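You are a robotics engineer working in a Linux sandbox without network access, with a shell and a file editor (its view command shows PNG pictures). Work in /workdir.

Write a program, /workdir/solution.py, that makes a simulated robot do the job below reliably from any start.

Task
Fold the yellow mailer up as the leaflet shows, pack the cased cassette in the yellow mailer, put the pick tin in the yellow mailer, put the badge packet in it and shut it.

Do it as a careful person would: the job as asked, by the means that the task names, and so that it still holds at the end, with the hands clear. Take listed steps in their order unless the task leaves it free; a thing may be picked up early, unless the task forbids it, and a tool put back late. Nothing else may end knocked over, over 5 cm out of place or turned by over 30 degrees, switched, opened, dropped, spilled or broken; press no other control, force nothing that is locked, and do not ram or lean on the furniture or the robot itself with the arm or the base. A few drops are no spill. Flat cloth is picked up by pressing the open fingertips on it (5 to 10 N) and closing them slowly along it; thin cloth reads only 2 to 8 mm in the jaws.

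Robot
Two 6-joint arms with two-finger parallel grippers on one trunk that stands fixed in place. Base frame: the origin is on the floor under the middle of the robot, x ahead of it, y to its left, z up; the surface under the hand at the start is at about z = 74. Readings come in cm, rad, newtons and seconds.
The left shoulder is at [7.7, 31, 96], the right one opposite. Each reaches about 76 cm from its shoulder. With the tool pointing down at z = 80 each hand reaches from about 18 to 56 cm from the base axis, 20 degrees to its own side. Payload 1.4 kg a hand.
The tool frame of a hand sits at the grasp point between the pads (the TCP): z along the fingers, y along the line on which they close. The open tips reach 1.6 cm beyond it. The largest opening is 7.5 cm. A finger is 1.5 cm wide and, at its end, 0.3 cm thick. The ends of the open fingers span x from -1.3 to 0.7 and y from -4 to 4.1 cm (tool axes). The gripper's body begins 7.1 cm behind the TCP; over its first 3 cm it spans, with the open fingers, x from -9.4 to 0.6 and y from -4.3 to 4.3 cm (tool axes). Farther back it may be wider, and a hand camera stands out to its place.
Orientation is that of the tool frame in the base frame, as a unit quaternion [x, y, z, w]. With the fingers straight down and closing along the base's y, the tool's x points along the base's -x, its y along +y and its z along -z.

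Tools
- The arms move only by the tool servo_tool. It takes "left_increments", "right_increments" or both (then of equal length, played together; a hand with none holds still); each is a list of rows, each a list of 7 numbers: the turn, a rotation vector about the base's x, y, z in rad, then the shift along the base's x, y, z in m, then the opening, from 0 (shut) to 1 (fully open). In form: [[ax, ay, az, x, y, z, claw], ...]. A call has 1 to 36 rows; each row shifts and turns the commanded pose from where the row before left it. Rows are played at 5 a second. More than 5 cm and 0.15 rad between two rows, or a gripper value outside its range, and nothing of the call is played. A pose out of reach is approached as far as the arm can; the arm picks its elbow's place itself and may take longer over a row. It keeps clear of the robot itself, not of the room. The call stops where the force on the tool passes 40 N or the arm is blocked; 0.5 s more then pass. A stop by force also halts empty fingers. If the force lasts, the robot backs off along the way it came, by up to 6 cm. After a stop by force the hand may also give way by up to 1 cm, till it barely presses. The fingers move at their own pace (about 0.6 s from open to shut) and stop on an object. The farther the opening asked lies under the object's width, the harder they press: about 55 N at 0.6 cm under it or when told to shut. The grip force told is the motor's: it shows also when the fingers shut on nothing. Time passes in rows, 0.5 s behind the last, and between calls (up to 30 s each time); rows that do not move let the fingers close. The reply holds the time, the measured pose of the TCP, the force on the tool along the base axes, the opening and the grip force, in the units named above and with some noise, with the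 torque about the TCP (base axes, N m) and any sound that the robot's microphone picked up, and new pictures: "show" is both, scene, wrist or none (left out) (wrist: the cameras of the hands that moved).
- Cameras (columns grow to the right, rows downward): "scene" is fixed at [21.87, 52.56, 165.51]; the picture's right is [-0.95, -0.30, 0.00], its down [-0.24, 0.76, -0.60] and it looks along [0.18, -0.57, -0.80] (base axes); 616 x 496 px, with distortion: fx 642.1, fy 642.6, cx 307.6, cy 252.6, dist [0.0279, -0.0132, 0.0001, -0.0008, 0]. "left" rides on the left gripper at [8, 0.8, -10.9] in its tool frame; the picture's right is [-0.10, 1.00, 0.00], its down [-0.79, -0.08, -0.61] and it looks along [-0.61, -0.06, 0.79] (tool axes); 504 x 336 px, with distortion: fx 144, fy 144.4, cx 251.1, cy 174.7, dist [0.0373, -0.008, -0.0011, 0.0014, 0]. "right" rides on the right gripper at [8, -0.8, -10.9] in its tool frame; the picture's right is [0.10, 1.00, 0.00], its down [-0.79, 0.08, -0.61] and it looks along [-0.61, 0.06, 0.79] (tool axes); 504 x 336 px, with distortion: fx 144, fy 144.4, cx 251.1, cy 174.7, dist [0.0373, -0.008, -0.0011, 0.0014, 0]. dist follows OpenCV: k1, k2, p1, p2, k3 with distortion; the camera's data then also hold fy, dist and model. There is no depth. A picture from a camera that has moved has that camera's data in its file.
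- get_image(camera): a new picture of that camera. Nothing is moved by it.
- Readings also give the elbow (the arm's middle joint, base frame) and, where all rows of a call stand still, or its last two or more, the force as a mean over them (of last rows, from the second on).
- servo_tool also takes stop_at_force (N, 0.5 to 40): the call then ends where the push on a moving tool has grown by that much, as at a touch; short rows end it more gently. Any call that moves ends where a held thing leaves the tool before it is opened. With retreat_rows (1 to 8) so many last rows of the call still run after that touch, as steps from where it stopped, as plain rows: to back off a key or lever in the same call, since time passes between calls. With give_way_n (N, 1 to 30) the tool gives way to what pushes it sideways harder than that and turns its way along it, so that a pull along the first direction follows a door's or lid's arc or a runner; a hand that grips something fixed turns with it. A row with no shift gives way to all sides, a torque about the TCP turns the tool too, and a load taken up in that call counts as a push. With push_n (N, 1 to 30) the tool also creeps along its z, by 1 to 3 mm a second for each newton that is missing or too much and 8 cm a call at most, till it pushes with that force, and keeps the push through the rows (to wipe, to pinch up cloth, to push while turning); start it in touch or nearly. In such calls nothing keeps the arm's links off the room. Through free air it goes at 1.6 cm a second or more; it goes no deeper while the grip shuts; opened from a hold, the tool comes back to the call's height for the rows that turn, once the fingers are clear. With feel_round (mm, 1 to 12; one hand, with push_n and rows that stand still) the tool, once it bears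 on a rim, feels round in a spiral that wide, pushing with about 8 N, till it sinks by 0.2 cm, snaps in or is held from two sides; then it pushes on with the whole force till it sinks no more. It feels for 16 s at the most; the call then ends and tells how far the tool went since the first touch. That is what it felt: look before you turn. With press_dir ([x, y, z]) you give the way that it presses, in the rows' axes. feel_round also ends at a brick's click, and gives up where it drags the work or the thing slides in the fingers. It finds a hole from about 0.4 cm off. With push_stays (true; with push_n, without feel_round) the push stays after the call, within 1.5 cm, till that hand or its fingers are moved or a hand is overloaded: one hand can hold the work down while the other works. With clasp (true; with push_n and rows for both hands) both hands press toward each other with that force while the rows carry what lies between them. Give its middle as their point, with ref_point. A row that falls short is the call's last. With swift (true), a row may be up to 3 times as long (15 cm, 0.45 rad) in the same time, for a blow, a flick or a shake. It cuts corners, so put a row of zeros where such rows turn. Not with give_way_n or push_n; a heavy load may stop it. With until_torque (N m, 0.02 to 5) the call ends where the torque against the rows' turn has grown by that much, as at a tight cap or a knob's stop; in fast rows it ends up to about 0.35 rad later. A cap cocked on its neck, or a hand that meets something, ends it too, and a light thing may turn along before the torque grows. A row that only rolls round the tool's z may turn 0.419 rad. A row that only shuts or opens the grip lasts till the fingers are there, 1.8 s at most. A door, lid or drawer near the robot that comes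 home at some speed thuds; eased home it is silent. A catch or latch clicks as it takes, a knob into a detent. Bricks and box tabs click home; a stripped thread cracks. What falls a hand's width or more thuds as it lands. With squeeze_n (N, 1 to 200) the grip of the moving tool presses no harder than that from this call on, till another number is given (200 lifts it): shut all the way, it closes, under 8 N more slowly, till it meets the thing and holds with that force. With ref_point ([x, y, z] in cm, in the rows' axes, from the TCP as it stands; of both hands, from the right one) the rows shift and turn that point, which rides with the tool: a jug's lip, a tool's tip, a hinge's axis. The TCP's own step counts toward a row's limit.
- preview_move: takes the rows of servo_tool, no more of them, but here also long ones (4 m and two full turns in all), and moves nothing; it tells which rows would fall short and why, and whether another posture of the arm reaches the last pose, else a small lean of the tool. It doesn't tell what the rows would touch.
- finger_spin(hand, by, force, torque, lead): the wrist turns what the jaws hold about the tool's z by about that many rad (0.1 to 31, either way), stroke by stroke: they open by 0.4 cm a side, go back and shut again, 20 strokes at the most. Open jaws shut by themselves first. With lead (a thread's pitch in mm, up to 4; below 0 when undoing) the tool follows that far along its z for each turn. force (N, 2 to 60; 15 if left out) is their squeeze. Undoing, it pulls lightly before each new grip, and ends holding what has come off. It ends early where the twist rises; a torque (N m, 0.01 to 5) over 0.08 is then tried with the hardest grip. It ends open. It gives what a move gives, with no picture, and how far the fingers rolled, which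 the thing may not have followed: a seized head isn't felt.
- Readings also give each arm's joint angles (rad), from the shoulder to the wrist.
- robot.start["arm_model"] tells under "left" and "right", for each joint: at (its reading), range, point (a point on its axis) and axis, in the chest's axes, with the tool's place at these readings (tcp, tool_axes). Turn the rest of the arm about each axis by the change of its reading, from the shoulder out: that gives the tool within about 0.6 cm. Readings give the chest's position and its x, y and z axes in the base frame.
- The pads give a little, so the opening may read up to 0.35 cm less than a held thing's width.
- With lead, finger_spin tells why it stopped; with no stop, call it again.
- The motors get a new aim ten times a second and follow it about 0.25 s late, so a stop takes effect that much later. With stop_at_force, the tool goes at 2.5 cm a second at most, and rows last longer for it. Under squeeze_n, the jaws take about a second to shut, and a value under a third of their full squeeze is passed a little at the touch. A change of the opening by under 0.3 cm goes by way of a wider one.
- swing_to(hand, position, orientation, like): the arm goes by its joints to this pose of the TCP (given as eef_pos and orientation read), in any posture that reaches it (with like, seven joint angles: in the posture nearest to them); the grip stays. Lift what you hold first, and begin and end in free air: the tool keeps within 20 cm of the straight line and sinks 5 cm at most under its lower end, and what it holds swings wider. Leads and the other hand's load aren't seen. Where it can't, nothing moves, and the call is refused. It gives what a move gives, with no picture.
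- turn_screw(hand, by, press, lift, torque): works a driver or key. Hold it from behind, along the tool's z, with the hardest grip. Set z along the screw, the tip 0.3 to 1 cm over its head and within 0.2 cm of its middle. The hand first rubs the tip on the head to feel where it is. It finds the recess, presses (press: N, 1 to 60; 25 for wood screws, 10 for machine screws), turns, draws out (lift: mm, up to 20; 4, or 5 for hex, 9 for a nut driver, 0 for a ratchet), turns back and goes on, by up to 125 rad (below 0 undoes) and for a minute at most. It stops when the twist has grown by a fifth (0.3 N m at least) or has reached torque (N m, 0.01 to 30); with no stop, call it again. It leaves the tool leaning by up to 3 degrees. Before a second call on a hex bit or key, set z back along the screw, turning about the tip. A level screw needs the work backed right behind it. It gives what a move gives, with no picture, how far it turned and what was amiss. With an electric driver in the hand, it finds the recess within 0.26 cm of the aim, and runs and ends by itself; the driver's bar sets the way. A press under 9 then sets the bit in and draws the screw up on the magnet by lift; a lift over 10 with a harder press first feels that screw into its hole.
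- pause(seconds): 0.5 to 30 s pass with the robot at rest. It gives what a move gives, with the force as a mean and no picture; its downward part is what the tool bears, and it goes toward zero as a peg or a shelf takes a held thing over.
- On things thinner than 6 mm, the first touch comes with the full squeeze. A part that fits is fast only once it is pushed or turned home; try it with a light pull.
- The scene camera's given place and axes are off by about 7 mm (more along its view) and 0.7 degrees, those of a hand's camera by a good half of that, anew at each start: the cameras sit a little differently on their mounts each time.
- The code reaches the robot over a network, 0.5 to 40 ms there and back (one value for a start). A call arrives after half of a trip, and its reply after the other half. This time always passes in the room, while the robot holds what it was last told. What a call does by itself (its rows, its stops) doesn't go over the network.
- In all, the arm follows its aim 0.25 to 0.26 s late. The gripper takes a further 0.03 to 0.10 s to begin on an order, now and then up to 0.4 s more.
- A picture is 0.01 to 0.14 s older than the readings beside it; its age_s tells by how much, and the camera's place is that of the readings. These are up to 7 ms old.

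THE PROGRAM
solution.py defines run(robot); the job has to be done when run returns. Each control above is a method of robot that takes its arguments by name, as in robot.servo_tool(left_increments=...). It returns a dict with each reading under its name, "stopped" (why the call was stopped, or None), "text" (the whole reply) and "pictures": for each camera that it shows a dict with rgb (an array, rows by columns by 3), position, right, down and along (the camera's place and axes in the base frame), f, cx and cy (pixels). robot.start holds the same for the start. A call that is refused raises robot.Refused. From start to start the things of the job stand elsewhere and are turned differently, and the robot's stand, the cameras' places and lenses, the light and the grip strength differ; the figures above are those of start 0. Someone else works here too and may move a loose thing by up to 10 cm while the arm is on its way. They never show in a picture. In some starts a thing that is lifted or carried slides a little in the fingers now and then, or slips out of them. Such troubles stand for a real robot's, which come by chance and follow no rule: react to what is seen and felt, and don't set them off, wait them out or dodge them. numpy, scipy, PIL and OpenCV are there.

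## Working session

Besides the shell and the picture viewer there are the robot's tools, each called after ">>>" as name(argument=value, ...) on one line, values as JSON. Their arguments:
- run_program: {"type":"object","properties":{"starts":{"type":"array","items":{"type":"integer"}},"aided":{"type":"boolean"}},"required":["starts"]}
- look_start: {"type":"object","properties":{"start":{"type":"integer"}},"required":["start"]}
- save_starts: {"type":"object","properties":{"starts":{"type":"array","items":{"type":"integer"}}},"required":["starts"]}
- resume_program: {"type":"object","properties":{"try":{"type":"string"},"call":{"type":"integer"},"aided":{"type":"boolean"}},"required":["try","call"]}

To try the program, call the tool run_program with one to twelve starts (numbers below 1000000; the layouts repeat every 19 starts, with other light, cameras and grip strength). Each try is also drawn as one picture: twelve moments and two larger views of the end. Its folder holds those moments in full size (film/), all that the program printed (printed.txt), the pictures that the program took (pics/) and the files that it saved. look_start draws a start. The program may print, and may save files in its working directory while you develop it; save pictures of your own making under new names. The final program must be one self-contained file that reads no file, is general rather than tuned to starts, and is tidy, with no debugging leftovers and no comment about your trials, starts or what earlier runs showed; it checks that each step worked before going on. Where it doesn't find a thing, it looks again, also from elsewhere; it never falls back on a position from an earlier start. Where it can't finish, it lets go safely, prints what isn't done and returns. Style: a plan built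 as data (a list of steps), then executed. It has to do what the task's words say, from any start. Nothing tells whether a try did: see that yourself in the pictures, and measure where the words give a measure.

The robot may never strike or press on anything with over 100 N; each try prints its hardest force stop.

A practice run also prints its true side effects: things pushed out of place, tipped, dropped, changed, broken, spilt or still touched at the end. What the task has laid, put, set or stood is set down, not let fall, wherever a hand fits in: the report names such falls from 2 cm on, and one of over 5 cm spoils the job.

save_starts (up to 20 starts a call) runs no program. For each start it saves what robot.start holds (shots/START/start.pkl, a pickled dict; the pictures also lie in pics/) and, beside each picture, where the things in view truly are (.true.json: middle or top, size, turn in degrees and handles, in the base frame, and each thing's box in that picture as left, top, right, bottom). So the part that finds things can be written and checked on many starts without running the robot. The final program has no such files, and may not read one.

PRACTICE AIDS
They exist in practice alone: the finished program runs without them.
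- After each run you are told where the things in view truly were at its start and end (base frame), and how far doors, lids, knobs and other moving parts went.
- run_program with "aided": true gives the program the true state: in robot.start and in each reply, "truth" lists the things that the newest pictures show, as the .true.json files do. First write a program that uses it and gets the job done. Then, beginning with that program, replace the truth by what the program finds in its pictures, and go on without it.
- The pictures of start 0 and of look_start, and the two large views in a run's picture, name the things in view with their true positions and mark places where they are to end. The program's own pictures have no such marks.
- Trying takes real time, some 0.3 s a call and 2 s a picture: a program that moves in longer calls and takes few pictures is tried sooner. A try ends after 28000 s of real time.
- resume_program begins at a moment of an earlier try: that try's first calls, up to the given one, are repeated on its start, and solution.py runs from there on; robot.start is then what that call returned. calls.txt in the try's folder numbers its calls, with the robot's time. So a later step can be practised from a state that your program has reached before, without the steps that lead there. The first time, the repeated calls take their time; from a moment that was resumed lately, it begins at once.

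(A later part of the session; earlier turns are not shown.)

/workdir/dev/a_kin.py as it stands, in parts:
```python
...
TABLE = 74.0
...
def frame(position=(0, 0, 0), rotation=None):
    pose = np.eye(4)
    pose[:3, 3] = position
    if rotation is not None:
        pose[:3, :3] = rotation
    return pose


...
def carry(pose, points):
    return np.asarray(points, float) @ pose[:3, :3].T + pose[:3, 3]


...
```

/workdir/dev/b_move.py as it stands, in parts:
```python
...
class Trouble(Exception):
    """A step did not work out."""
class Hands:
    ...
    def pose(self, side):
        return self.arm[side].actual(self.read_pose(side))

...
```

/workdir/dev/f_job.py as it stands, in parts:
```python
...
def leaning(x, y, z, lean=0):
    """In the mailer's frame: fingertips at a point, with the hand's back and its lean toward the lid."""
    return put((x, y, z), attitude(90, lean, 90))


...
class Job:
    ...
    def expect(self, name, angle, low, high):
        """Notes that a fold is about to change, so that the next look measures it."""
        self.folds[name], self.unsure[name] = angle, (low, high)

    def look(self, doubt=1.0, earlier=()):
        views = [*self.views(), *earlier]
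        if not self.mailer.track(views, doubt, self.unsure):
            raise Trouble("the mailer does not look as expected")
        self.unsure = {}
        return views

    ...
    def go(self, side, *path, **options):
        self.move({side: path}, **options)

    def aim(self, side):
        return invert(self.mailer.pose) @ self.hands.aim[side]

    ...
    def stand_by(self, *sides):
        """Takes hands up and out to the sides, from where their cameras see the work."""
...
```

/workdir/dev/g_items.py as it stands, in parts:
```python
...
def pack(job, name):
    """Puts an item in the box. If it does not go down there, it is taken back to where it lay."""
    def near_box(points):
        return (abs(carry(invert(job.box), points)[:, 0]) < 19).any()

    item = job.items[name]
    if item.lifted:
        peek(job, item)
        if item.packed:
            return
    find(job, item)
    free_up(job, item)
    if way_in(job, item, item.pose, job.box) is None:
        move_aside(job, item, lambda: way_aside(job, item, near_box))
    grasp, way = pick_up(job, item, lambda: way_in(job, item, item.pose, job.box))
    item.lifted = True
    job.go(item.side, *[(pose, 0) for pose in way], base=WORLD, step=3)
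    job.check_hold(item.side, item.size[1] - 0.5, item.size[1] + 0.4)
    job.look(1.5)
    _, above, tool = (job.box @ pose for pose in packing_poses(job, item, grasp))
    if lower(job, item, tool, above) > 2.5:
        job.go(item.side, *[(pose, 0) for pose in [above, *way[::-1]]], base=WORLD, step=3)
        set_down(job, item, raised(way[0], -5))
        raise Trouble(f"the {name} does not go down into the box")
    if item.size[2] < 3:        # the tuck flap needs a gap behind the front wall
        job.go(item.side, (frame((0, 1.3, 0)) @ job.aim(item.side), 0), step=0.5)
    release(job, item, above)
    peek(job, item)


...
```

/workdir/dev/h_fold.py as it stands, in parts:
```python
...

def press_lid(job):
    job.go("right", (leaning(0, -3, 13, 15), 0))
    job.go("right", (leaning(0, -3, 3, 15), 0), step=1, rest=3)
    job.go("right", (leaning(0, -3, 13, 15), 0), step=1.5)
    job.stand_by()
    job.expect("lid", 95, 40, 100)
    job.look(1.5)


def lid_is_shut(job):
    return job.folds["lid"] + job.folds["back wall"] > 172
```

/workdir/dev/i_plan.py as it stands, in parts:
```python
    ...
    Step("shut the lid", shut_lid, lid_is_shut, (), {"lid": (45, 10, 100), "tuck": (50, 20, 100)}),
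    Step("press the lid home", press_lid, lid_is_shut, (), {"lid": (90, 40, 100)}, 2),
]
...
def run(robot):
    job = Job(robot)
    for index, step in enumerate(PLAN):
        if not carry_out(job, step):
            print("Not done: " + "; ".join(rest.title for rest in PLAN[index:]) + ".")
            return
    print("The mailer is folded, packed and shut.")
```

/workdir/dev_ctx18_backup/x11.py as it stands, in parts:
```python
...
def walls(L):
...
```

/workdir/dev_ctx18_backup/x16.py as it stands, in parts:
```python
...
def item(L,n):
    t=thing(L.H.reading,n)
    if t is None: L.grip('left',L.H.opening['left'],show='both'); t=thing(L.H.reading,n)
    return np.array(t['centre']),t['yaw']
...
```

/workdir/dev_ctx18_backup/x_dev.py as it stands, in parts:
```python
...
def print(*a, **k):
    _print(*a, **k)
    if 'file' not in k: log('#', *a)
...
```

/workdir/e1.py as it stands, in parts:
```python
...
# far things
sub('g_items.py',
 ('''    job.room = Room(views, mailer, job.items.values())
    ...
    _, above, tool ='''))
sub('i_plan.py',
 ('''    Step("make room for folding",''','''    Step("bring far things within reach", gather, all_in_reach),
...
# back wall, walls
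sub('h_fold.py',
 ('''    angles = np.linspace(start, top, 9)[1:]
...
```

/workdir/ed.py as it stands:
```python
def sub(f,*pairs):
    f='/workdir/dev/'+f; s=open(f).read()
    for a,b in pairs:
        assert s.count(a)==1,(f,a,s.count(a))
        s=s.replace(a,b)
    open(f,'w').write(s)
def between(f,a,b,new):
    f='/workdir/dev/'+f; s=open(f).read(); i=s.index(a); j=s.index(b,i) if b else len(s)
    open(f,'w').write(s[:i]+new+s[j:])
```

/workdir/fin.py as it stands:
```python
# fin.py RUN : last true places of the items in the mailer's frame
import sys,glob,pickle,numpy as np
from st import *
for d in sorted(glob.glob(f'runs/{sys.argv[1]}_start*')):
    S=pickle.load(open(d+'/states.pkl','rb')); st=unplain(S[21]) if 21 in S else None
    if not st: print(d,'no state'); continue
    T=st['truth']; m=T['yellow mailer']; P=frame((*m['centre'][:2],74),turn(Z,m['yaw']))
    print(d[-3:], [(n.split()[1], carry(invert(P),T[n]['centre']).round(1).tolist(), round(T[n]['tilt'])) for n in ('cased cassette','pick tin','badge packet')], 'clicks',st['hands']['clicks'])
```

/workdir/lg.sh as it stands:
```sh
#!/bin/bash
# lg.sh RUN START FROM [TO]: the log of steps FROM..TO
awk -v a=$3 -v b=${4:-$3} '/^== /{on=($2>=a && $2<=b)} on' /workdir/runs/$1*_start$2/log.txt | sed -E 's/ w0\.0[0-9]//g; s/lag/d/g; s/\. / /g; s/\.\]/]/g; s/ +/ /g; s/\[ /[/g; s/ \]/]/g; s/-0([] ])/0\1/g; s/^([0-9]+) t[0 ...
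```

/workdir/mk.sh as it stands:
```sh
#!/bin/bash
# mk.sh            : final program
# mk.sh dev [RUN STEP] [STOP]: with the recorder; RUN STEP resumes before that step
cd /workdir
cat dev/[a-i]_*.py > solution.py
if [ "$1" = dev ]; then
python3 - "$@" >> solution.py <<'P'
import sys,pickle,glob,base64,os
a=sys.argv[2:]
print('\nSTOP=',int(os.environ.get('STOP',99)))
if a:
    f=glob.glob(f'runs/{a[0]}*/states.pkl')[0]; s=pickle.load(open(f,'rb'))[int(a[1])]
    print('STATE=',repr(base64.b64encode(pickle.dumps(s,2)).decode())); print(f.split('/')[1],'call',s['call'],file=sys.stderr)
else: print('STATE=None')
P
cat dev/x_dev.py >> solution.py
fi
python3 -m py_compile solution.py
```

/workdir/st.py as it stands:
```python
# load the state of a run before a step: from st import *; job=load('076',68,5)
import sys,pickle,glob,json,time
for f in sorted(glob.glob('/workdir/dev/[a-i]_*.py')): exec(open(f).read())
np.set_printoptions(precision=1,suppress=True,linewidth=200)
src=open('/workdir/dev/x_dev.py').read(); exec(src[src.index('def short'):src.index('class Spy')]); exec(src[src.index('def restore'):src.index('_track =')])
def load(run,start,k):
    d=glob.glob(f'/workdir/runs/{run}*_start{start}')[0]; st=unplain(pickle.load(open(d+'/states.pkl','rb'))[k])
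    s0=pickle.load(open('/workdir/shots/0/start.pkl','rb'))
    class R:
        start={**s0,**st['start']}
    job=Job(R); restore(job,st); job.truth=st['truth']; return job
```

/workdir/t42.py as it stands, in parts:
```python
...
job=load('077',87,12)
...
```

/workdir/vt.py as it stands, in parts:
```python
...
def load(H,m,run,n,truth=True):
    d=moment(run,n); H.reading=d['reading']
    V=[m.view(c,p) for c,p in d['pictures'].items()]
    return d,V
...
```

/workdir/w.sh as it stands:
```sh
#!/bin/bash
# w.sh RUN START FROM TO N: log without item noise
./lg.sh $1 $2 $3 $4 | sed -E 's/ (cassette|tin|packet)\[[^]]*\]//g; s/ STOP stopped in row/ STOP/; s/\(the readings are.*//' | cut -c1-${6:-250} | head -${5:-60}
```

```bash
cd /workdir && python3 - <<'P'
import glob,json,numpy as np,os
for f in sorted(glob.glob('runs/101_start216/pics/*.json')):
    n=int(os.path.basename(f)[:3])
    if n<490 or 'scene' in f: continue
    d=json.load(open(f)); p=np.array(d['position'])
    if abs(p[1]+3)<14: print(os.path.basename(f)[:-5],p.round(), end='; ')
P
cat mont.py
```

```text
525_right [26. -5. 96.]; 553_left [27. -2. 96.]; 583_left [27. -3. 96.]; 595_left [30.  5. 82.]; 656_right [ 37. -15. 104.]; 657_left [50. 10. 80.]; import sys,cv2,numpy as np
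# usage: mont.py out cols scale files...
out,cols,sc=sys.argv[1],int(sys.argv[2]),float(sys.argv[3]); ims=[]
for f in sys.argv[4:]:
    crop=None
    if ':' in f: f,c=f.split(':'); crop=list(map(int,c.split(',')))
    i=cv2.imread(f)
    if crop: i=i[crop[1]:crop[3],crop[0]:crop[2]]
    i=cv2.resize(i,None,fx=sc,fy=sc,interpolation=cv2.INTER_CUBIC if sc>1 else cv2.INTER_AREA)
    cv2.putText(i,f.split('/')[-1][:-4],(3,14),0,.5,(255,0,0),1); ims.append(i)
h=max(i.shape[0] for i in ims);w=max(i.shape[1] for i in ims)
ims=[np.pad(i,((0,h-i.shape[0]),(0,w-i.shape[1]),(0,0))) for i in ims]
while len(ims)%cols: ims.append(np.zeros_like(ims[0]))
cv2.imwrite(out,np.vstack([np.hstack(ims[k:k+cols]) for k in range(0,len(ims),cols)]))
```

```bash
cd /workdir && P=runs/101_start216/pics; python3 mont.py v.png 3 2 $P/525_right.png:150,40,370,220 $P/553_left.png:150,40,370,220 $P/583_left.png:150,40,370,220 $P/595_left.png:150,40,370,220 $P/656_right.png:200,20,420,200; sed -n '/def area_in_box/,/^$/p;/def colour/,/^$/p' dev/e_items.py; grep -n "def " dev/e_items.py
```

```text
    def area_in_box(self, view, box, reach):
        """How many square cm of the item's colour a picture shows in the box, from its front wall to this y."""
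        rows, columns = np.nonzero(self.mask(view))
        if not len(rows):
            return 0.0
        eye, rays = carry(invert(box), view.eye), view.rays(np.c_[columns, rows])
        local = rays @ box[:3, :3]
        rim, floor = ((z - eye[2]) / np.minimum(local[:, 2:], -1e-3) for z in (7.4, 1.9))
        inside = (abs(eye + rim * local)[:, :2] < (8.4, 5.8)).all(1) & ((eye + floor * local)[:, 1] < reach)
        return np.sum(((floor[:, 0] / view.lens[0, 0]) ** 2 * (rays @ view.pose[:3, 2]) ** 3)[inside])

8:    def __init__(self, name, side, slot, sizes, hue, coloured):
14:    def footprint(self, pose, along, across):
19:    def covers(self, points, margin):
22:    def hides(self, points, eye):
27:    def mask(self, view):
36:    def area_in_box(self, view, box, reach):
47:    def evidence(self, view, mask, centre):
64:    def overlap(self, pose, samples):
79:    def fit(self, views, pose, turns=(0,)):
97:    def search(self, views):
120:def things_to_pack():
133:    def __init__(self, views, mailer, items):
158:    def is_free(self, points):
163:    def far(self, y):
```

View /workdir/v.png

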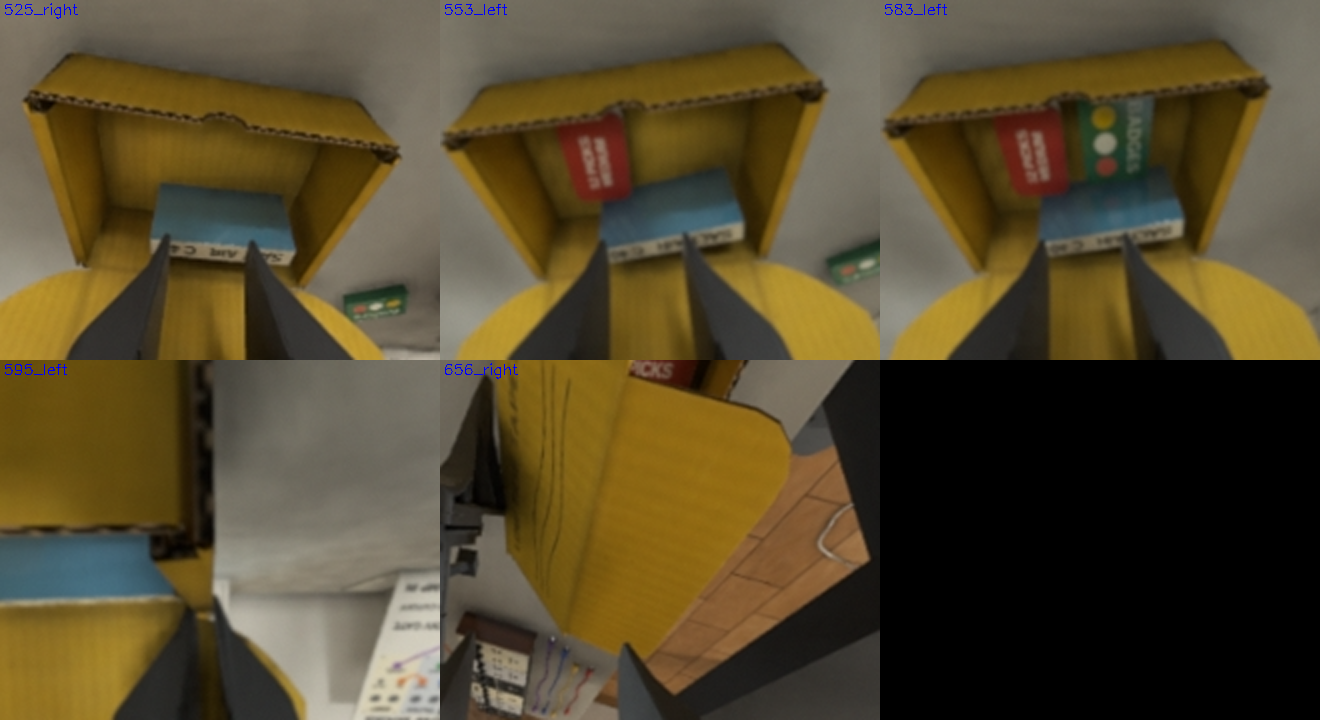

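```bash
cd /workdir && python3 - <<'P'
import glob,json,numpy as np,os,subprocess
fs=[]
for d in sorted(glob.glob('runs/101_start*')):
    c=[]
    for f in sorted(glob.glob(d+'/pics/*_left.json')):
        p=np.array(json.load(open(f))['position'])
        if int(os.path.basename(f)[:3])>380 and abs(p[1]+3)<4 and abs(p[2]-96)<2 and p[0]<31: c.append(f[:-5]+'.png')
    fs.append(c[-1]+':150,40,370,180')
subprocess.run(['python3','mont.py','v.png','4','1.5',*fs])
P
```

```text
(no output)
```

View /workdir/v.png

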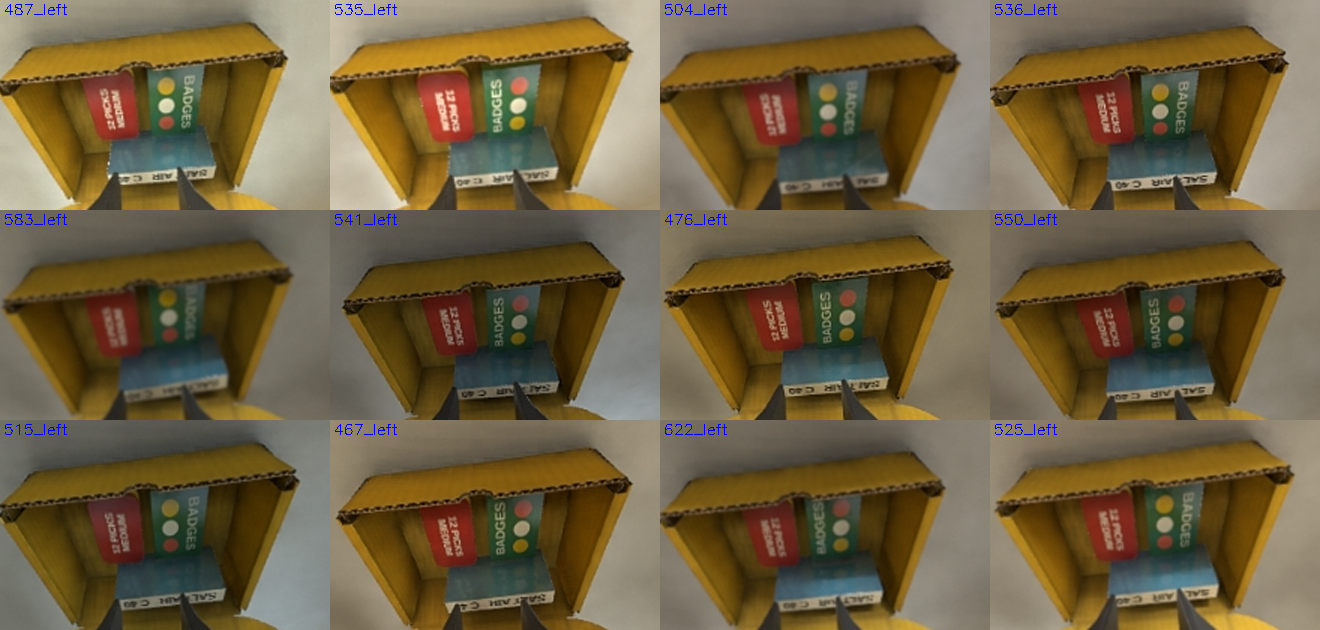

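```bash
cd /workdir && for f in runs/08[6-9]_start*/log.txt runs/09[0-3]_start*/log.txt; do awk '/^== 24/{on=1} on' $f 2>/dev/null | python3 -c "
import sys,re
t=sys.stdin.read()
z=re.findall(r'press_lid:\d+ R\[([^\]]*)\] lag\[[^\]]*\] F\[([^\]]*)\]',t); l=re.findall(r'LOOK.* (lid=\S+.*)',t)
if l: print(z[1][0].split()[2],z[1][1].split()[2],l[-1][:26],end=' | ')
"; done; echo; sed -n '/    def track/,/^    def [a-z_]*(self/p' dev/d_sight.py | head -50
```

```text
7.3 24 lid=96(96) | 7.1 24 lid=91(97) | 7.4 23 lid=97(96) | 7.4 25 lid=92(96) | 7.5 23 lid=91(96) | 7.1 21 lid=91(96) | 7.3 21 lid=96(96) rwt=90(83) riw= | 7.2 21 lid=90(97) | 7.4 22 lid=95(96) llw=83(89) | 7.4 23 lid=97(96) rwt=90(80) riw= | 7.4 22 lid=91(96) | 7.3 23 lid=90(96) | 7.3 22 lid=90(96) | 
    def track(self, views, doubt, ranges):
        """Fits the pose, known to within doubt, and the folds named in ranges; tells if the pictures bear it out."""
        pose, folds = self.pose, self.folds
        spread = (doubt, doubt, 0.1, 1, 1, 3 * doubt)
        rockings = (0, folds["back wall"]) if 8 < folds["back wall"] < 70 else (0,)
        for radius, swing in ((0, 0), (12, 40), (20, 80)):
            fits = []
            for rocked in rockings:
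                self.pose, self.folds = level(pose), {**folds, "base": rocked}
                if radius:
                    self.search(views, radius, swing)
                loose = self.settle(views, spread, ranges)
                found, count = np.array([self.support([view]) for view in views]).T
                fits.append((found.sum() / (count.sum() + 15), self.pose, self.folds, loose, found > 0.5 * count))
            share, self.pose, self.folds, loose, agrees = max(fits, key=lambda entry: entry[0])
            if share > 0.55:
                good = [view for view, agreed in zip(views, agrees) if agreed]
                self.errors, self.certainty = self.fit(good, (1, 0.6, 0.4, 0.3), spread, loose)
                for side in SIDES:
                    self.hands.arm[side].error = self.errors[self.columns(side)]
                for view in views:
                    view.displace(view.slope @ self.errors)
                return True
        self.pose, self.folds = pose, folds
        return False

    def settle(self, views, spread, ranges):
```

```bash
cd /workdir && python3 - <<'P'
exec(open('/workdir/ed.py').read())
sub('g_items.py',('''    if item.size[2] < 3:        # the tuck flap needs a gap behind the front wall
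        job.go(item.side, (frame((0, 1.3, 0)) @ job.aim(item.side), 0), step=0.5)
''','''    if item.size[2] < 3:        # closes things up to the back wall, as the tuck flap needs a gap behind the front one
        job.go(item.side, (frame((0, 2.4, 0)) @ job.aim(item.side), 0), step=0.5)
'''))
between('h_fold.py','def press_lid(job):','def lid_is_shut','''def press_lid(job):
    """Presses the lid's front down and feels whether it lies level with the walls."""
    job.go("right", (leaning(0, -3, 13, 15), 0))
    job.go("right", (leaning(0, -3, 3, 15), 0), step=1, rest=3)
    height = carry(job.hands.pose("right"), (0, 0, 1.6))[2] - TABLE
    job.go("right", (leaning(0, -3, 13, 15), 0), step=1.5)
    if height > 8:
        raise Trouble("the lid stands proud of the walls")
    job.stand_by()
    job.expect("lid", 95, 40, 100)
    job.look(1.5)


''')
sub('i_plan.py',('{"lid": (90, 40, 100)}, 2),','{"lid": (90, 40, 100)}, 3, True),'))
P
./mk.sh dev
```

```text
(no output)
```

>>> run_program(starts=[216,222,213,214], aided=true)

```text
start 216: the program ran to its end; ended at 695 s after 586 calls; force stops 0; side effects: none; picture: runs/102_start216/film.png
truly, at the start (base frame, cm): yellow mailer middle [44.4, -14.5, 74.1], turned -124.0 degrees; cased cassette middle [45.0, -46.0, 77.4], turned -12.0 degrees; yellow mailer inside top [44.7, -14.7, 74.3], turned -124.0 degrees; pick tin middle [44.7, 19.3, 74.8], turned -133.0 degrees; badge packet middle [33.5, 5.5, 74.8], turned -17.0 degrees; yellow mailer right front ear middle [30.1, -18.9, 74.1], turned to -0.0 degrees (shut 90.0, open 0.0); yellow mailer right outer wall middle [37.1, -25.3, 74.1], turned to -0.0 degrees (shut 90.0, open 0.0); yellow mailer right wall top middle [34.9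, -28.6, 74.1], turned to 0.0 degrees (shut 90.0, open 0.0); yellow mailer right inner wall middle [32.7, -31.8, 74.1], turned to 0.0 degrees (shut 90.0, open 0.0); yellow mailer front wall middle [36.5, -9.2, 74.1], turned to -0.0 degrees (shut 90.0, open 0.0); yellow mailer left front ear middle [43.2, 0.4, 74.1], turned to -0.0 degrees (shut 90.0, open 0.0); yellow mailer right back ear middle [45.6, -29.4, 74.1], turned to 0.0 degrees (shut 90.0, open 0.0); yellow mailer back wall middle [52.3, -19.9, 74.1], turned to -0.0 degrees (shut 90.0, open 0.0); yellow mailer left outer wall middle [51.7, -3.8, 74.1], turned to -0.0 degrees (shut 90.0, open 0.0); yellow mailer right lid wing middle [53.9, -34.2, 74.1], turned to 0.0 degrees (shut 90.0, open 0.0); yellow mailer left wall top middle [54.0, -0.5, 74.1], turned to 0.0 degrees (shut 90.0, open 0.0)
truly, at the end (base frame, cm): yellow mailer left wall top middle [36.3, 6.5, 81.5], turned to 85.8 degrees (shut 90.0, open 0.0); yellow mailer right wall top middle [37.3, -11.5, 81.5], turned to 88.1 degrees (shut 90.0, open 0.0); yellow mailer left front ear middle [32.8, 6.3, 77.8], turned to 89.5 degrees (shut 90.0, open 0.0); yellow mailer left outer wall middle [36.3, 6.9, 77.8], turned to 89.6 degrees (shut 90.0, open 0.0); yellow mailer left lid wing middle [37.3, 5.8, 78.5], turned to 89.2 degrees (shut 90.0, open 0.0); yellow mailer left inner wall middle [36.3, 6.1, 77.9], turned to 93.6 degrees (shut 90.0, open 0.0); yellow mailer right front ear middle [33.8, -11.7, 77.8], turned to 89.5 degrees (shut 90.0, open 0.0); yellow mailer right outer wall middle [37.3, -11.8, 77.8], turned to 89.6 degrees (shut 90.0, open 0.0); yellow mailer right inner wall middle [37.3, -11.1, 77.9], turned to 91.3 degrees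 (shut 90.0, open 0.0); yellow mailer right lid wing middle [38.2, -10.7, 78.5], turned to 89.2 degrees (shut 90.0, open 0.0); purple plug middle [38.4, 31.1, 74.6], turned 0.0 degrees; yellow mailer lid middle [37.7, -2.4, 81.2], turned to 97.2 degrees (shut 90.0, open 0.0); blue plug middle [35.4, 32.7, 74.6], turned 0.0 degrees; yellow mailer tuck flap middle [31.6, -2.8, 77.8], turned to 81.7 degrees (shut 90.0, open 0.0); yellow mailer front wall middle [30.7, -2.8, 77.8], turned to 86.0 degrees (shut 90.0, open 0.0); yellow plug middle [32.4, 36.8, 74.6], turned 0.0 degrees
truly, parts that move: yellow mailer right front ear turns from 90 (shut) to 0 (open) degrees: -0 at the start, -22.1 to 164.1 on the way, 89.5 at the end; yellow mailer right outer wall turns from 90 (shut) to 0 (open) degrees: -0 at the start, -0.1 to 90.4 on the way, 89.6 at the end; yellow mailer right wall top turns from 90 (shut) to 0 (open) degrees: 0 at the start, 0 to 90.9 on the way, 88.1 at the end; yellow mailer right inner wall turns from 90 (shut) to 0 (open) degrees: 0 at the start, -0.2 to 120 on the way, 91.3 at the end; yellow mailer front wall turns from 90 (shut) to 0 (open) degrees: -0 at the start, -0 to 144.6 on the way, 86 at the end; yellow mailer left front ear turns from 90 (shut) to 0 (open) degrees: -0 at the start, -22.1 to 163.8 on the way, 89.5 at the end; yellow mailer right back ear turns from 90 (shut) to 0 (open) degrees: 0 at the start, 0 to 172 on the way, 89.5 at the end; yellow mailer back wall turns from 90 (shut) to 0 (open) degrees: -0 at the start, -0 to 92.3 on the way, 84.5 at the end
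Not yet done: square the blank up.
Not yet done: square the blank up.
ALL DONE t 695.1

start 222: the program ran to its end; ended at 683 s after 553 calls; force stops 0; side effects: none; picture: runs/102_start222/film.png
truly, at the start (base frame, cm): yellow mailer middle [28.2, 2.4, 74.1], turned -107.0 degrees; cased cassette middle [47.6, -38.7, 77.4], turned -3.0 degrees; yellow mailer inside top [28.6, 2.3, 74.3], turned -107.0 degrees; pick tin middle [50.4, 20.4, 74.8], turned -64.0 degrees; badge packet middle [21.9, 33.7, 74.8], turned 34.0 degrees; yellow mailer left inner wall middle [34.4, 22.4, 74.1], turned to 0.0 degrees (shut 90.0, open 0.0); yellow mailer left wall top middle [33.3, 18.6, 74.1], turned to 0.0 degrees (shut 90.0, open 0.0); yellow mailer right outer wall middle [24.3, -10.0, 74.1], turned to -0.0 degrees (shut 90.0, open 0.0); yellow mailer left outer wall middle [32.1, 14.8, 74.1], turned to -0.0 degrees (shut 90.0, open 0.0); yellow mailer right back ear middle [33.7, -11.5, 74.1], turned to 0.0 degrees (shut 90.0, open 0.0); yellow mailer right wall top middle [23.1, -13.8, 74.1], turned to 0.0 degrees (shut 90.0, open 0.0); yellow mailer right front ear middle [15.7, -5.9, 74.1], turned to -0.0 degrees (shut 90.0, open 0.0); yellow mailer back wall middle [37.3, -0.4, 74.1], turned to -0.0 degrees (shut 90.0, open 0.0); yellow mailer left front ear middle [22.7, 16.3, 74.1], turned to -0.0 degrees (shut 90.0, open 0.0); yellow mailer left back ear middle [40.7, 10.7, 74.1], turned to 0.0 degrees (shut 90.0, open 0.0); yellow mailer right inner wall middle [22.0, -17.5, 74.1], turned to 0.0 degrees (shut 90.0, open 0.0)
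truly, at the end (base frame, cm): yellow mailer left wall top middle [37.8, 7.5, 81.5], turned to 86.3 degrees (shut 90.0, open 0.0); yellow mailer right wall top middle [37.9, -10.6, 81.5], turned to 87.1 degrees (shut 90.0, open 0.0); yellow mailer left front ear middle [34.2, 7.4, 77.9], turned to 89.5 degrees (shut 90.0, open 0.0); yellow mailer left outer wall middle [37.8, 7.8, 77.8], turned to 89.6 degrees (shut 90.0, open 0.0); yellow mailer left lid wing middle [38.7, 6.7, 78.6], turned to 89.2 degrees (shut 90.0, open 0.0); yellow mailer left inner wall middle [37.8, 7.1, 77.9], turned to 93.2 degrees (shut 90.0, open 0.0); yellow mailer right front ear middle [34.4, -10.6, 77.9], turned to 89.5 degrees (shut 90.0, open 0.0); yellow mailer right outer wall middle [37.9, -10.9, 77.8], turned to 89.6 degrees (shut 90.0, open 0.0); yellow mailer right inner wall middle [37.9, -10.2, 77.9], turned to 92.3 degrees (shut 90.0, open 0.0); yellow mailer right lid wing middle [38.8, -9.8, 78.6], turned to 89.2 degrees (shut 90.0, open 0.0); yellow mailer lid middle [38.7, -1.5, 81.3], turned to 96.6 degrees (shut 90.0, open 0.0); yellow mailer tuck flap middle [32.6, -1.6, 77.9], turned to 82.3 degrees (shut 90.0, open 0.0); yellow mailer front wall middle [31.7, -1.6, 77.8], turned to 85.3 degrees (shut 90.0, open 0.0); yellow mailer back wall middle [44.1, -1.5, 77.8], turned to 84.8 degrees (shut 90.0, open 0.0); purple plug middle [28.4, 41.1, 74.6], turned 0.0 degrees; orange plug middle [52.4, 47.7, 74.6], turned 0.0 degrees
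truly, parts that move: yellow mailer left inner wall turns from 90 (shut) to 0 (open) degrees: 0 at the start, 0 to 119.4 on the way, 93.2 at the end; yellow mailer left wall top turns from 90 (shut) to 0 (open) degrees: 0 at the start, -0.2 to 98.7 on the way, 86.3 at the end; yellow mailer right outer wall turns from 90 (shut) to 0 (open) degrees: -0 at the start, -0.1 to 90.4 on the way, 89.6 at the end; yellow mailer left outer wall turns from 90 (shut) to 0 (open) degrees: -0 at the start, -0.2 to 90.4 on the way, 89.6 at the end; yellow mailer right back ear turns from 90 (shut) to 0 (open) degrees: 0 at the start, 0 to 172 on the way, 89.5 at the end; yellow mailer right wall top turns from 90 (shut) to 0 (open) degrees: 0 at the start, 0 to 91.4 on the way, 87.1 at the end; yellow mailer right front ear turns from 90 (shut) to 0 (open) degrees: -0 at the start, -19.9 to 164.6 on the way, 89.5 at the end; yellow mailer back wall turns from 90 (shut) to 0 (open) degrees: -0 at the start, -0 to 92.3 on the way, 84.8 at the end
ALL DONE t 682.8

start 213: the program ran to its end; ended at 761 s after 615 calls; force stops 0; side effects: none; picture: runs/102_start213/film.png
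truly, at the start (base frame, cm): yellow mailer middle [30.5, -8.9, 74.1], turned -103.0 degrees; cased cassette middle [52.4, -37.8, 77.4], turned 16.0 degrees; yellow mailer inside top [30.9, -9.0, 74.3], turned -103.0 degrees; pick tin middle [49.7, 8.4, 74.8], turned 4.0 degrees; badge packet middle [28.0, 20.5, 74.8], turned -3.0 degrees; yellow mailer left wall top middle [34.4, 7.7, 74.1], turned to 0.0 degrees (shut 90.0, open 0.0); yellow mailer right back ear middle [37.0, -22.4, 74.1], turned to 0.0 degrees (shut 90.0, open 0.0); yellow mailer left inner wall middle [35.3, 11.5, 74.1], turned to 0.0 degrees (shut 90.0, open 0.0); yellow mailer left outer wall middle [33.5, 3.8, 74.1], turned to -0.0 degrees (shut 90.0, open 0.0); yellow mailer right outer wall middle [27.5, -21.5, 74.1], turned to -0.0 degrees (shut 90.0, open 0.0); yellow mailer right wall top middle [26.6, -25.4, 74.1], turned to 0.0 degrees (shut 90.0, open 0.0); yellow mailer left front ear middle [24.0, 4.6, 74.1], turned to -0.0 degrees (shut 90.0, open 0.0); yellow mailer right inner wall middle [25.7, -29.2, 74.1], turned to 0.0 degrees (shut 90.0, open 0.0); yellow mailer right lid wing middle [46.4, -23.8, 74.1], turned to 0.0 degrees (shut 90.0, open 0.0); yellow mailer left back ear middle [42.3, 0.3, 74.1], turned to 0.0 degrees (shut 90.0, open 0.0); yellow mailer back wall middle [39.8, -11.1, 74.1], turned to -0.0 degrees (shut 90.0, open 0.0)
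truly, at the end (base frame, cm): yellow mailer left wall top middle [38.9, 7.4, 81.5], turned to 85.4 degrees (shut 90.0, open 0.0); yellow mailer right wall top middle [38.6, -10.7, 81.5], turned to 88.5 degrees (shut 90.0, open 0.0); yellow mailer left front ear middle [35.3, 7.4, 77.9], turned to 89.5 degrees (shut 90.0, open 0.0); yellow mailer left outer wall middle [38.9, 7.7, 77.8], turned to 89.6 degrees (shut 90.0, open 0.0); yellow mailer left lid wing middle [39.8, 6.6, 78.6], turned to 89.2 degrees (shut 90.0, open 0.0); yellow mailer left inner wall middle [38.9, 7.0, 77.9], turned to 94.1 degrees (shut 90.0, open 0.0); yellow mailer right front ear middle [35.1, -10.6, 77.9], turned to 89.5 degrees (shut 90.0, open 0.0); yellow mailer right outer wall middle [38.6, -11.0, 77.8], turned to 89.6 degrees (shut 90.0, open 0.0); yellow mailer right lid wing middle [39.5, -9.9, 78.6], turned to 88.9 degrees (shut 90.0, open 0.0); yellow mailer right inner wall middle [38.6, -10.3, 77.9], turned to 91.2 degrees (shut 90.0, open 0.0); purple plug middle [28.4, 31.1, 74.6], turned 0.0 degrees; yellow mailer lid middle [39.6, -1.6, 81.3], turned to 96.7 degrees (shut 90.0, open 0.0); yellow mailer tuck flap middle [33.5, -1.6, 77.9], turned to 82.2 degrees (shut 90.0, open 0.0); yellow mailer front wall middle [32.6, -1.5, 77.8], turned to 85.4 degrees (shut 90.0, open 0.0); yellow mailer back wall middle [45.0, -1.7, 77.8], turned to 84.6 degrees (shut 90.0, open 0.0); orange plug middle [52.4, 37.7, 74.6], turned 0.0 degrees
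truly, parts that move: yellow mailer left wall top turns from 90 (shut) to 0 (open) degrees: 0 at the start, -0.2 to 99.3 on the way, 85.4 at the end; yellow mailer right back ear turns from 90 (shut) to 0 (open) degrees: 0 at the start, 0 to 172 on the way, 89.5 at the end; yellow mailer left inner wall turns from 90 (shut) to 0 (open) degrees: 0 at the start, 0 to 119.9 on the way, 94.1 at the end; yellow mailer left outer wall turns from 90 (shut) to 0 (open) degrees: -0 at the start, -0.1 to 90.4 on the way, 89.6 at the end; yellow mailer right outer wall turns from 90 (shut) to 0 (open) degrees: -0 at the start, -0 to 91.2 on the way, 89.6 at the end; yellow mailer right wall top turns from 90 (shut) to 0 (open) degrees: 0 at the start, -0.1 to 91.1 on the way, 88.5 at the end; yellow mailer left front ear turns from 90 (shut) to 0 (open) degrees: -0 at the start, -24.4 to 162.7 on the way, 89.5 at the end; yellow mailer right inner wall turns from 90 (shut) to 0 (open) degrees: 0 at the start, -0.1 to 122.4 on the way, 91.2 at the end
Trouble (roll the right wall in): the tabs of the right wall do not click home.
Not yet done: roll the right wall in.
ALL DONE t 760.5

start 214: the program ran to its end; ended at 706 s after 597 calls; force stops 0; side effects: none; picture: runs/102_start214/film.png
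truly, at the start (base frame, cm): yellow mailer middle [36.1, -8.6, 74.1], turned -93.0 degrees; cased cassette middle [34.6, -37.5, 77.4], turned -16.0 degrees; yellow mailer inside top [36.5, -8.6, 74.3], turned -93.0 degrees; pick tin middle [32.4, 27.2, 74.8], turned 105.0 degrees; badge packet middle [51.2, 19.6, 74.8], turned -42.0 degrees; yellow mailer right outer wall middle [35.5, -21.6, 74.1], turned to -0.0 degrees (shut 90.0, open 0.0); yellow mailer right wall top middle [35.3, -25.6, 74.1], turned to 0.0 degrees (shut 90.0, open 0.0); yellow mailer right back ear middle [44.9, -20.7, 74.1], turned to 0.0 degrees (shut 90.0, open 0.0); yellow mailer right front ear middle [26.1, -19.8, 74.1], turned to -0.0 degrees (shut 90.0, open 0.0); yellow mailer right inner wall middle [35.1, -29.5, 74.1], turned to 0.0 degrees (shut 90.0, open 0.0); yellow mailer back wall middle [45.7, -9.1, 74.1], turned to -0.0 degrees (shut 90.0, open 0.0); yellow mailer front wall middle [26.6, -8.2, 74.1], turned to -0.0 degrees (shut 90.0, open 0.0); yellow mailer left front ear middle [27.2, 3.5, 74.1], turned to -0.0 degrees (shut 90.0, open 0.0); yellow mailer right lid wing middle [54.5, -20.4, 74.1], turned to 0.0 degrees (shut 90.0, open 0.0); yellow mailer left wall top middle [36.9, 8.4, 74.1], turned to 0.0 degrees (shut 90.0, open 0.0); yellow mailer left outer wall middle [36.7, 4.4, 74.1], turned to -0.0 degrees (shut 90.0, open 0.0)
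truly, at the end (base frame, cm): yellow mailer left wall top middle [36.0, 6.5, 81.5], turned to 86.1 degrees (shut 90.0, open 0.0); yellow mailer right wall top middle [37.5, -11.4, 81.5], turned to 88.3 degrees (shut 90.0, open 0.0); yellow mailer left outer wall middle [35.9, 6.9, 77.8], turned to 89.6 degrees (shut 90.0, open 0.0); yellow mailer left lid wing middle [36.9, 5.8, 78.5], turned to 89.2 degrees (shut 90.0, open 0.0); yellow mailer left front ear middle [32.4, 6.2, 77.9], turned to 89.5 degrees (shut 90.0, open 0.0); yellow mailer left inner wall middle [36.0, 6.2, 77.9], turned to 93.4 degrees (shut 90.0, open 0.0); yellow mailer right front ear middle [34.0, -11.7, 77.9], turned to 89.5 degrees (shut 90.0, open 0.0); yellow mailer right outer wall middle [37.6, -11.8, 77.8], turned to 89.6 degrees (shut 90.0, open 0.0); yellow mailer right inner wall middle [37.5, -11.1, 77.9], turned to 91.1 degrees (shut 90.0, open 0.0); yellow mailer right lid wing middle [38.4, -10.6, 78.5], turned to 89.2 degrees (shut 90.0, open 0.0); yellow mailer lid middle [37.6, -2.4, 81.2], turned to 97.0 degrees (shut 90.0, open 0.0); yellow mailer tuck flap middle [31.5, -2.9, 77.8], turned to 81.9 degrees (shut 90.0, open 0.0); yellow mailer front wall middle [30.6, -3.0, 77.8], turned to 85.6 degrees (shut 90.0, open 0.0); yellow mailer back wall middle [43.0, -1.9, 77.8], turned to 84.7 degrees (shut 90.0, open 0.0); purple plug middle [33.4, 41.1, 74.6], turned 0.0 degrees; blue plug middle [30.4, 42.7, 74.6], turned 0.0 degrees
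truly, parts that move: yellow mailer right outer wall turns from 90 (shut) to 0 (open) degrees: -0 at the start, -0.5 to 90.4 on the way, 89.6 at the end; yellow mailer right wall top turns from 90 (shut) to 0 (open) degrees: 0 at the start, -0.4 to 90.9 on the way, 88.3 at the end; yellow mailer right back ear turns from 90 (shut) to 0 (open) degrees: 0 at the start, 0 to 172 on the way, 89.5 at the end; yellow mailer right front ear turns from 90 (shut) to 0 (open) degrees: -0 at the start, -19 to 163.2 on the way, 89.5 at the end; yellow mailer right inner wall turns from 90 (shut) to 0 (open) degrees: 0 at the start, 0 to 114.6 on the way, 91.1 at the end; yellow mailer back wall turns from 90 (shut) to 0 (open) degrees: -0 at the start, -0.1 to 92.3 on the way, 84.7 at the end; yellow mailer front wall turns from 90 (shut) to 0 (open) degrees: -0 at the start, -0 to 143.4 on the way, 85.6 at the end; yellow mailer left front ear turns from 90 (shut) to 0 (open) degrees: -0 at the start, -19 to 164.4 on the way, 89.5 at the end
Trouble (pack the pick tin): the arms stopped in row 7 (left hand): the held thing left the tool; the commanded pose is now the measured one.
Not yet done: pack the pick tin.
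Trouble (pack the badge packet): the left fingers read 0.0 cm.
Not yet done: pack the badge packet.
ALL DONE t 705.9
```

```bash
cd /workdir; python3 fin.py 102; for s in 216 222 213 214; do grep "press_lid" runs/102_start$s/log.txt | sed -n 2p | cut -c1-100; done; ./w.sh 102 214 19 20 200 200 | grep -n -B4 -A3 "STOP\|Trouble" | cut -c1-230 | head -40; grep -A1 -B3 "STOP" runs/102_start214/log.txt | cut -c1-260 | head
```

```text
213 [('cassette', [-1.6, 4.6, 3.7], 90), ('tin', [3.1, -0.0, 1.1], 0), ('packet', [-3.2, 0.1, 1.1], 0)] clicks 4
214 [('cassette', [-1.9, 5.0, 3.7], 90), ('tin', [3.6, 0.3, 1.1], 0), ('packet', [-2.9, 0.6, 1.1], 0)] clicks 4
216 [('cassette', [-1.7, 4.4, 3.7], 90), ('tin', [3.4, 0.2, 1.1], 0), ('packet', [-2.7, -0.8, 1.1], 0)] clicks 4
222 [('cassette', [-1.3, 4.3, 3.7], 90), ('tin', [3.6, 0.1, 1.1], 0), ('packet', [-2.6, -0.6, 1.1], 0)] clicks 4
581 t691 press_lid:2150 R[0.1 -2.5 7.5] lag[-0.1 -0.5 -4.4] F[3 -4 22] w0.01 | lid=98 tuck=81
548 t679 press_lid:2150 R[-0.1 -3. 7.3] lag[0.1 -0. -4.2] F[3 -2 22] w0.00 | lid=98 tuck=81
610 t757 press_lid:2150 R[-0.2 -2.9 7.3] lag[0.3 -0.1 -4.3] F[1 -3 21] w0.01 | lid=98 tuck=81
592 t702 press_lid:2150 R[-0. -2.9 7.4] lag[0. -0.1 -4.4] F[3 -3 23] w0.00
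7-400 1422>1434 L[-30.3 -8.6 2.8] d[0 0 -0.2] F[0 -1 1] w7.50
8-401 1422>1434 L[-30.2 -8.5 0.8] d[0 -0.1 -0.1] F[0 -1 1] w7.50
9-402 1521>1425 L[-30.2 -8.6 0.7] d[-0.1 0 0] F[0 1 0] w4.61 g24
10-403 1521>1426 L[-30.2 -8.9 4.4] d[-0.1 0.3 0.3] F[0 -4 -2] w4.61 g24
11:404 1523 L[-26.3 -7.4 7.6] d[7.7 2.9 4.2] F[0 1 1] w1.57 STOP 7 (left hand): the held thing left the tool; the co
12-405 280>2328 R[20.9 -5 17.4] d[0 0 0] F[-1 1 0] w3.98
13-406 280>2328 L[-26.2 -7.4 7.5] d[0 0 0] F[0 1 0]
14:# Trouble (pack the pick tin): the arms stopped in row 7 (left hand): the held thing left the tool; the commanded pose is now the measured one.
15-407 2228>2216 R[20.9 -5 17.4] d[0 0 0] F[0 -1 0] w4.96
16-408 2228>2216 L[-26.2 -7.4 7.5] d[0 0 0] F[0 -1 0] w3.00
17-409 2228>2219 L[-27.2 -8.5 11.1] d[-0.1 0.2 0.2] F[2 1 -3] w3.00
--
54-454 1422>1434 L[-28.5 10.8 5] d[-0.3 -0.2 -0.3] F[0 0 0] w7.48
55-455 1422>1434 L[-28.5 10.9 2.9] d[-0.3 -0.3 -0.2] F[1 0 0] w7.48
56-456 1422>1434 L[-28.6 11 1] d[-0.2 -0.4 -0.4] F[0 0 1] w7.48
57-457 1521>1425 L[-28.6 10.8 0.7] d[-0.2 -0.1 0] F[-1 0 0]
58:# Trouble (pack the badge packet): the left fingers read 0.0 cm.
59-458 2228>2216 R[20.9 -5.6 17.1] d[0 0 0] F[0 0 0] w4.98
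60-459 2228>2216 L[-28.5 10.9 0.7] d[-0.1 -0.1 -0.1] F[-1 -1 0] w2.98
61-460 2228>2219 L[-28.3 9.6 4.3] d[-0.2 -0.2 0.2] F[0 2 -1] w2.98
287 t351 roll_wall:1938>seat_side_wa:1899 L[-8.8 1.3 4. ] lag[-1.1 -0.8 -1.3] F[-6 -2 7] w1.37 g52 | rbe=90 lwt=73 liw=107 M[ 36.1  -8.   74.2 -84.    1. ]
288 t352 roll_wall:1938>seat_side_wa:1900 L[-8.4 1. 3.9] lag[-0.5 -0.5 -0.9] F[4 2 4] w0.81 g52 | lwt=67 liw=113
289 t354 seat_side_wa:1902>press:1888 L[-8.7 0.9 3.6] lag[-0.2 -0.4 -0.6] F[-1 0 3] w1.08 g11 | liw=108
290 t356 seat_side_wa:1902>press:1890 L[-8.9 1.6 1.6] lag[-0. -1.2 -2.4] F[1 0 1] w0.95 g2 | lwt=85 liw=95 !heard: click, click STOP stopped in row 8 (left hand): the held thing left the tool; the co
291 t357 reset:280>swing_to:2328 R[8.8 3.5 4.9] lag[-0. -0. 0.] F[1 1 1] w0.16
--
330 t404 roll_wall:1936>leave_side_w:1922 L[-9.7 1.1 11.3] lag[0.3 -0.4 0.1] F[3 2 -2] w3.18
331 t406 leave_side_w:1923>stand_by:1087 L[-20.3 -2.4 16.9] lag[-0.3 0.2 -0. ] F[-1 -1 -1] w3.97
   LOOK32 pics..121 ok 0.81/400 0.2s M[ 36.4  -5.8  74.  -90. ] err[-0.3 -0.1 -0. ] 
335 t408 roll_wall:1938>seat_side_wa:1897 R[8.2 1.6 3.3] lag[1.7 -1. -0.7] F[0 -1 0] w1.58 g2 | rwt=74 riw=106 M[ 36.8  -5.   74.2 -88.    0. ] STOP stopped in row 6 (right hand): the held thing left the tool; the c
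```

```bash
cd /workdir && ./mk.sh && awk 'length>120{print FILENAME": "FNR}' solution.py; cp solution.py solution_103.py; rm -rf dev_ctx19_backup; cp -r dev dev_ctx19_backup; tail -12 solution.py; wc -l solution.py
```

```text
            return True
        print(f"Not yet done: {step.title}.")
    return False


def run(robot):
    job = Job(robot)
    for index, step in enumerate(PLAN):
        if not carry_out(job, step):
            print("Not done: " + "; ".join(rest.title for rest in PLAN[index:]) + ".")
            return
    print("The mailer is folded, packed and shut.")
2261 solution.py
```

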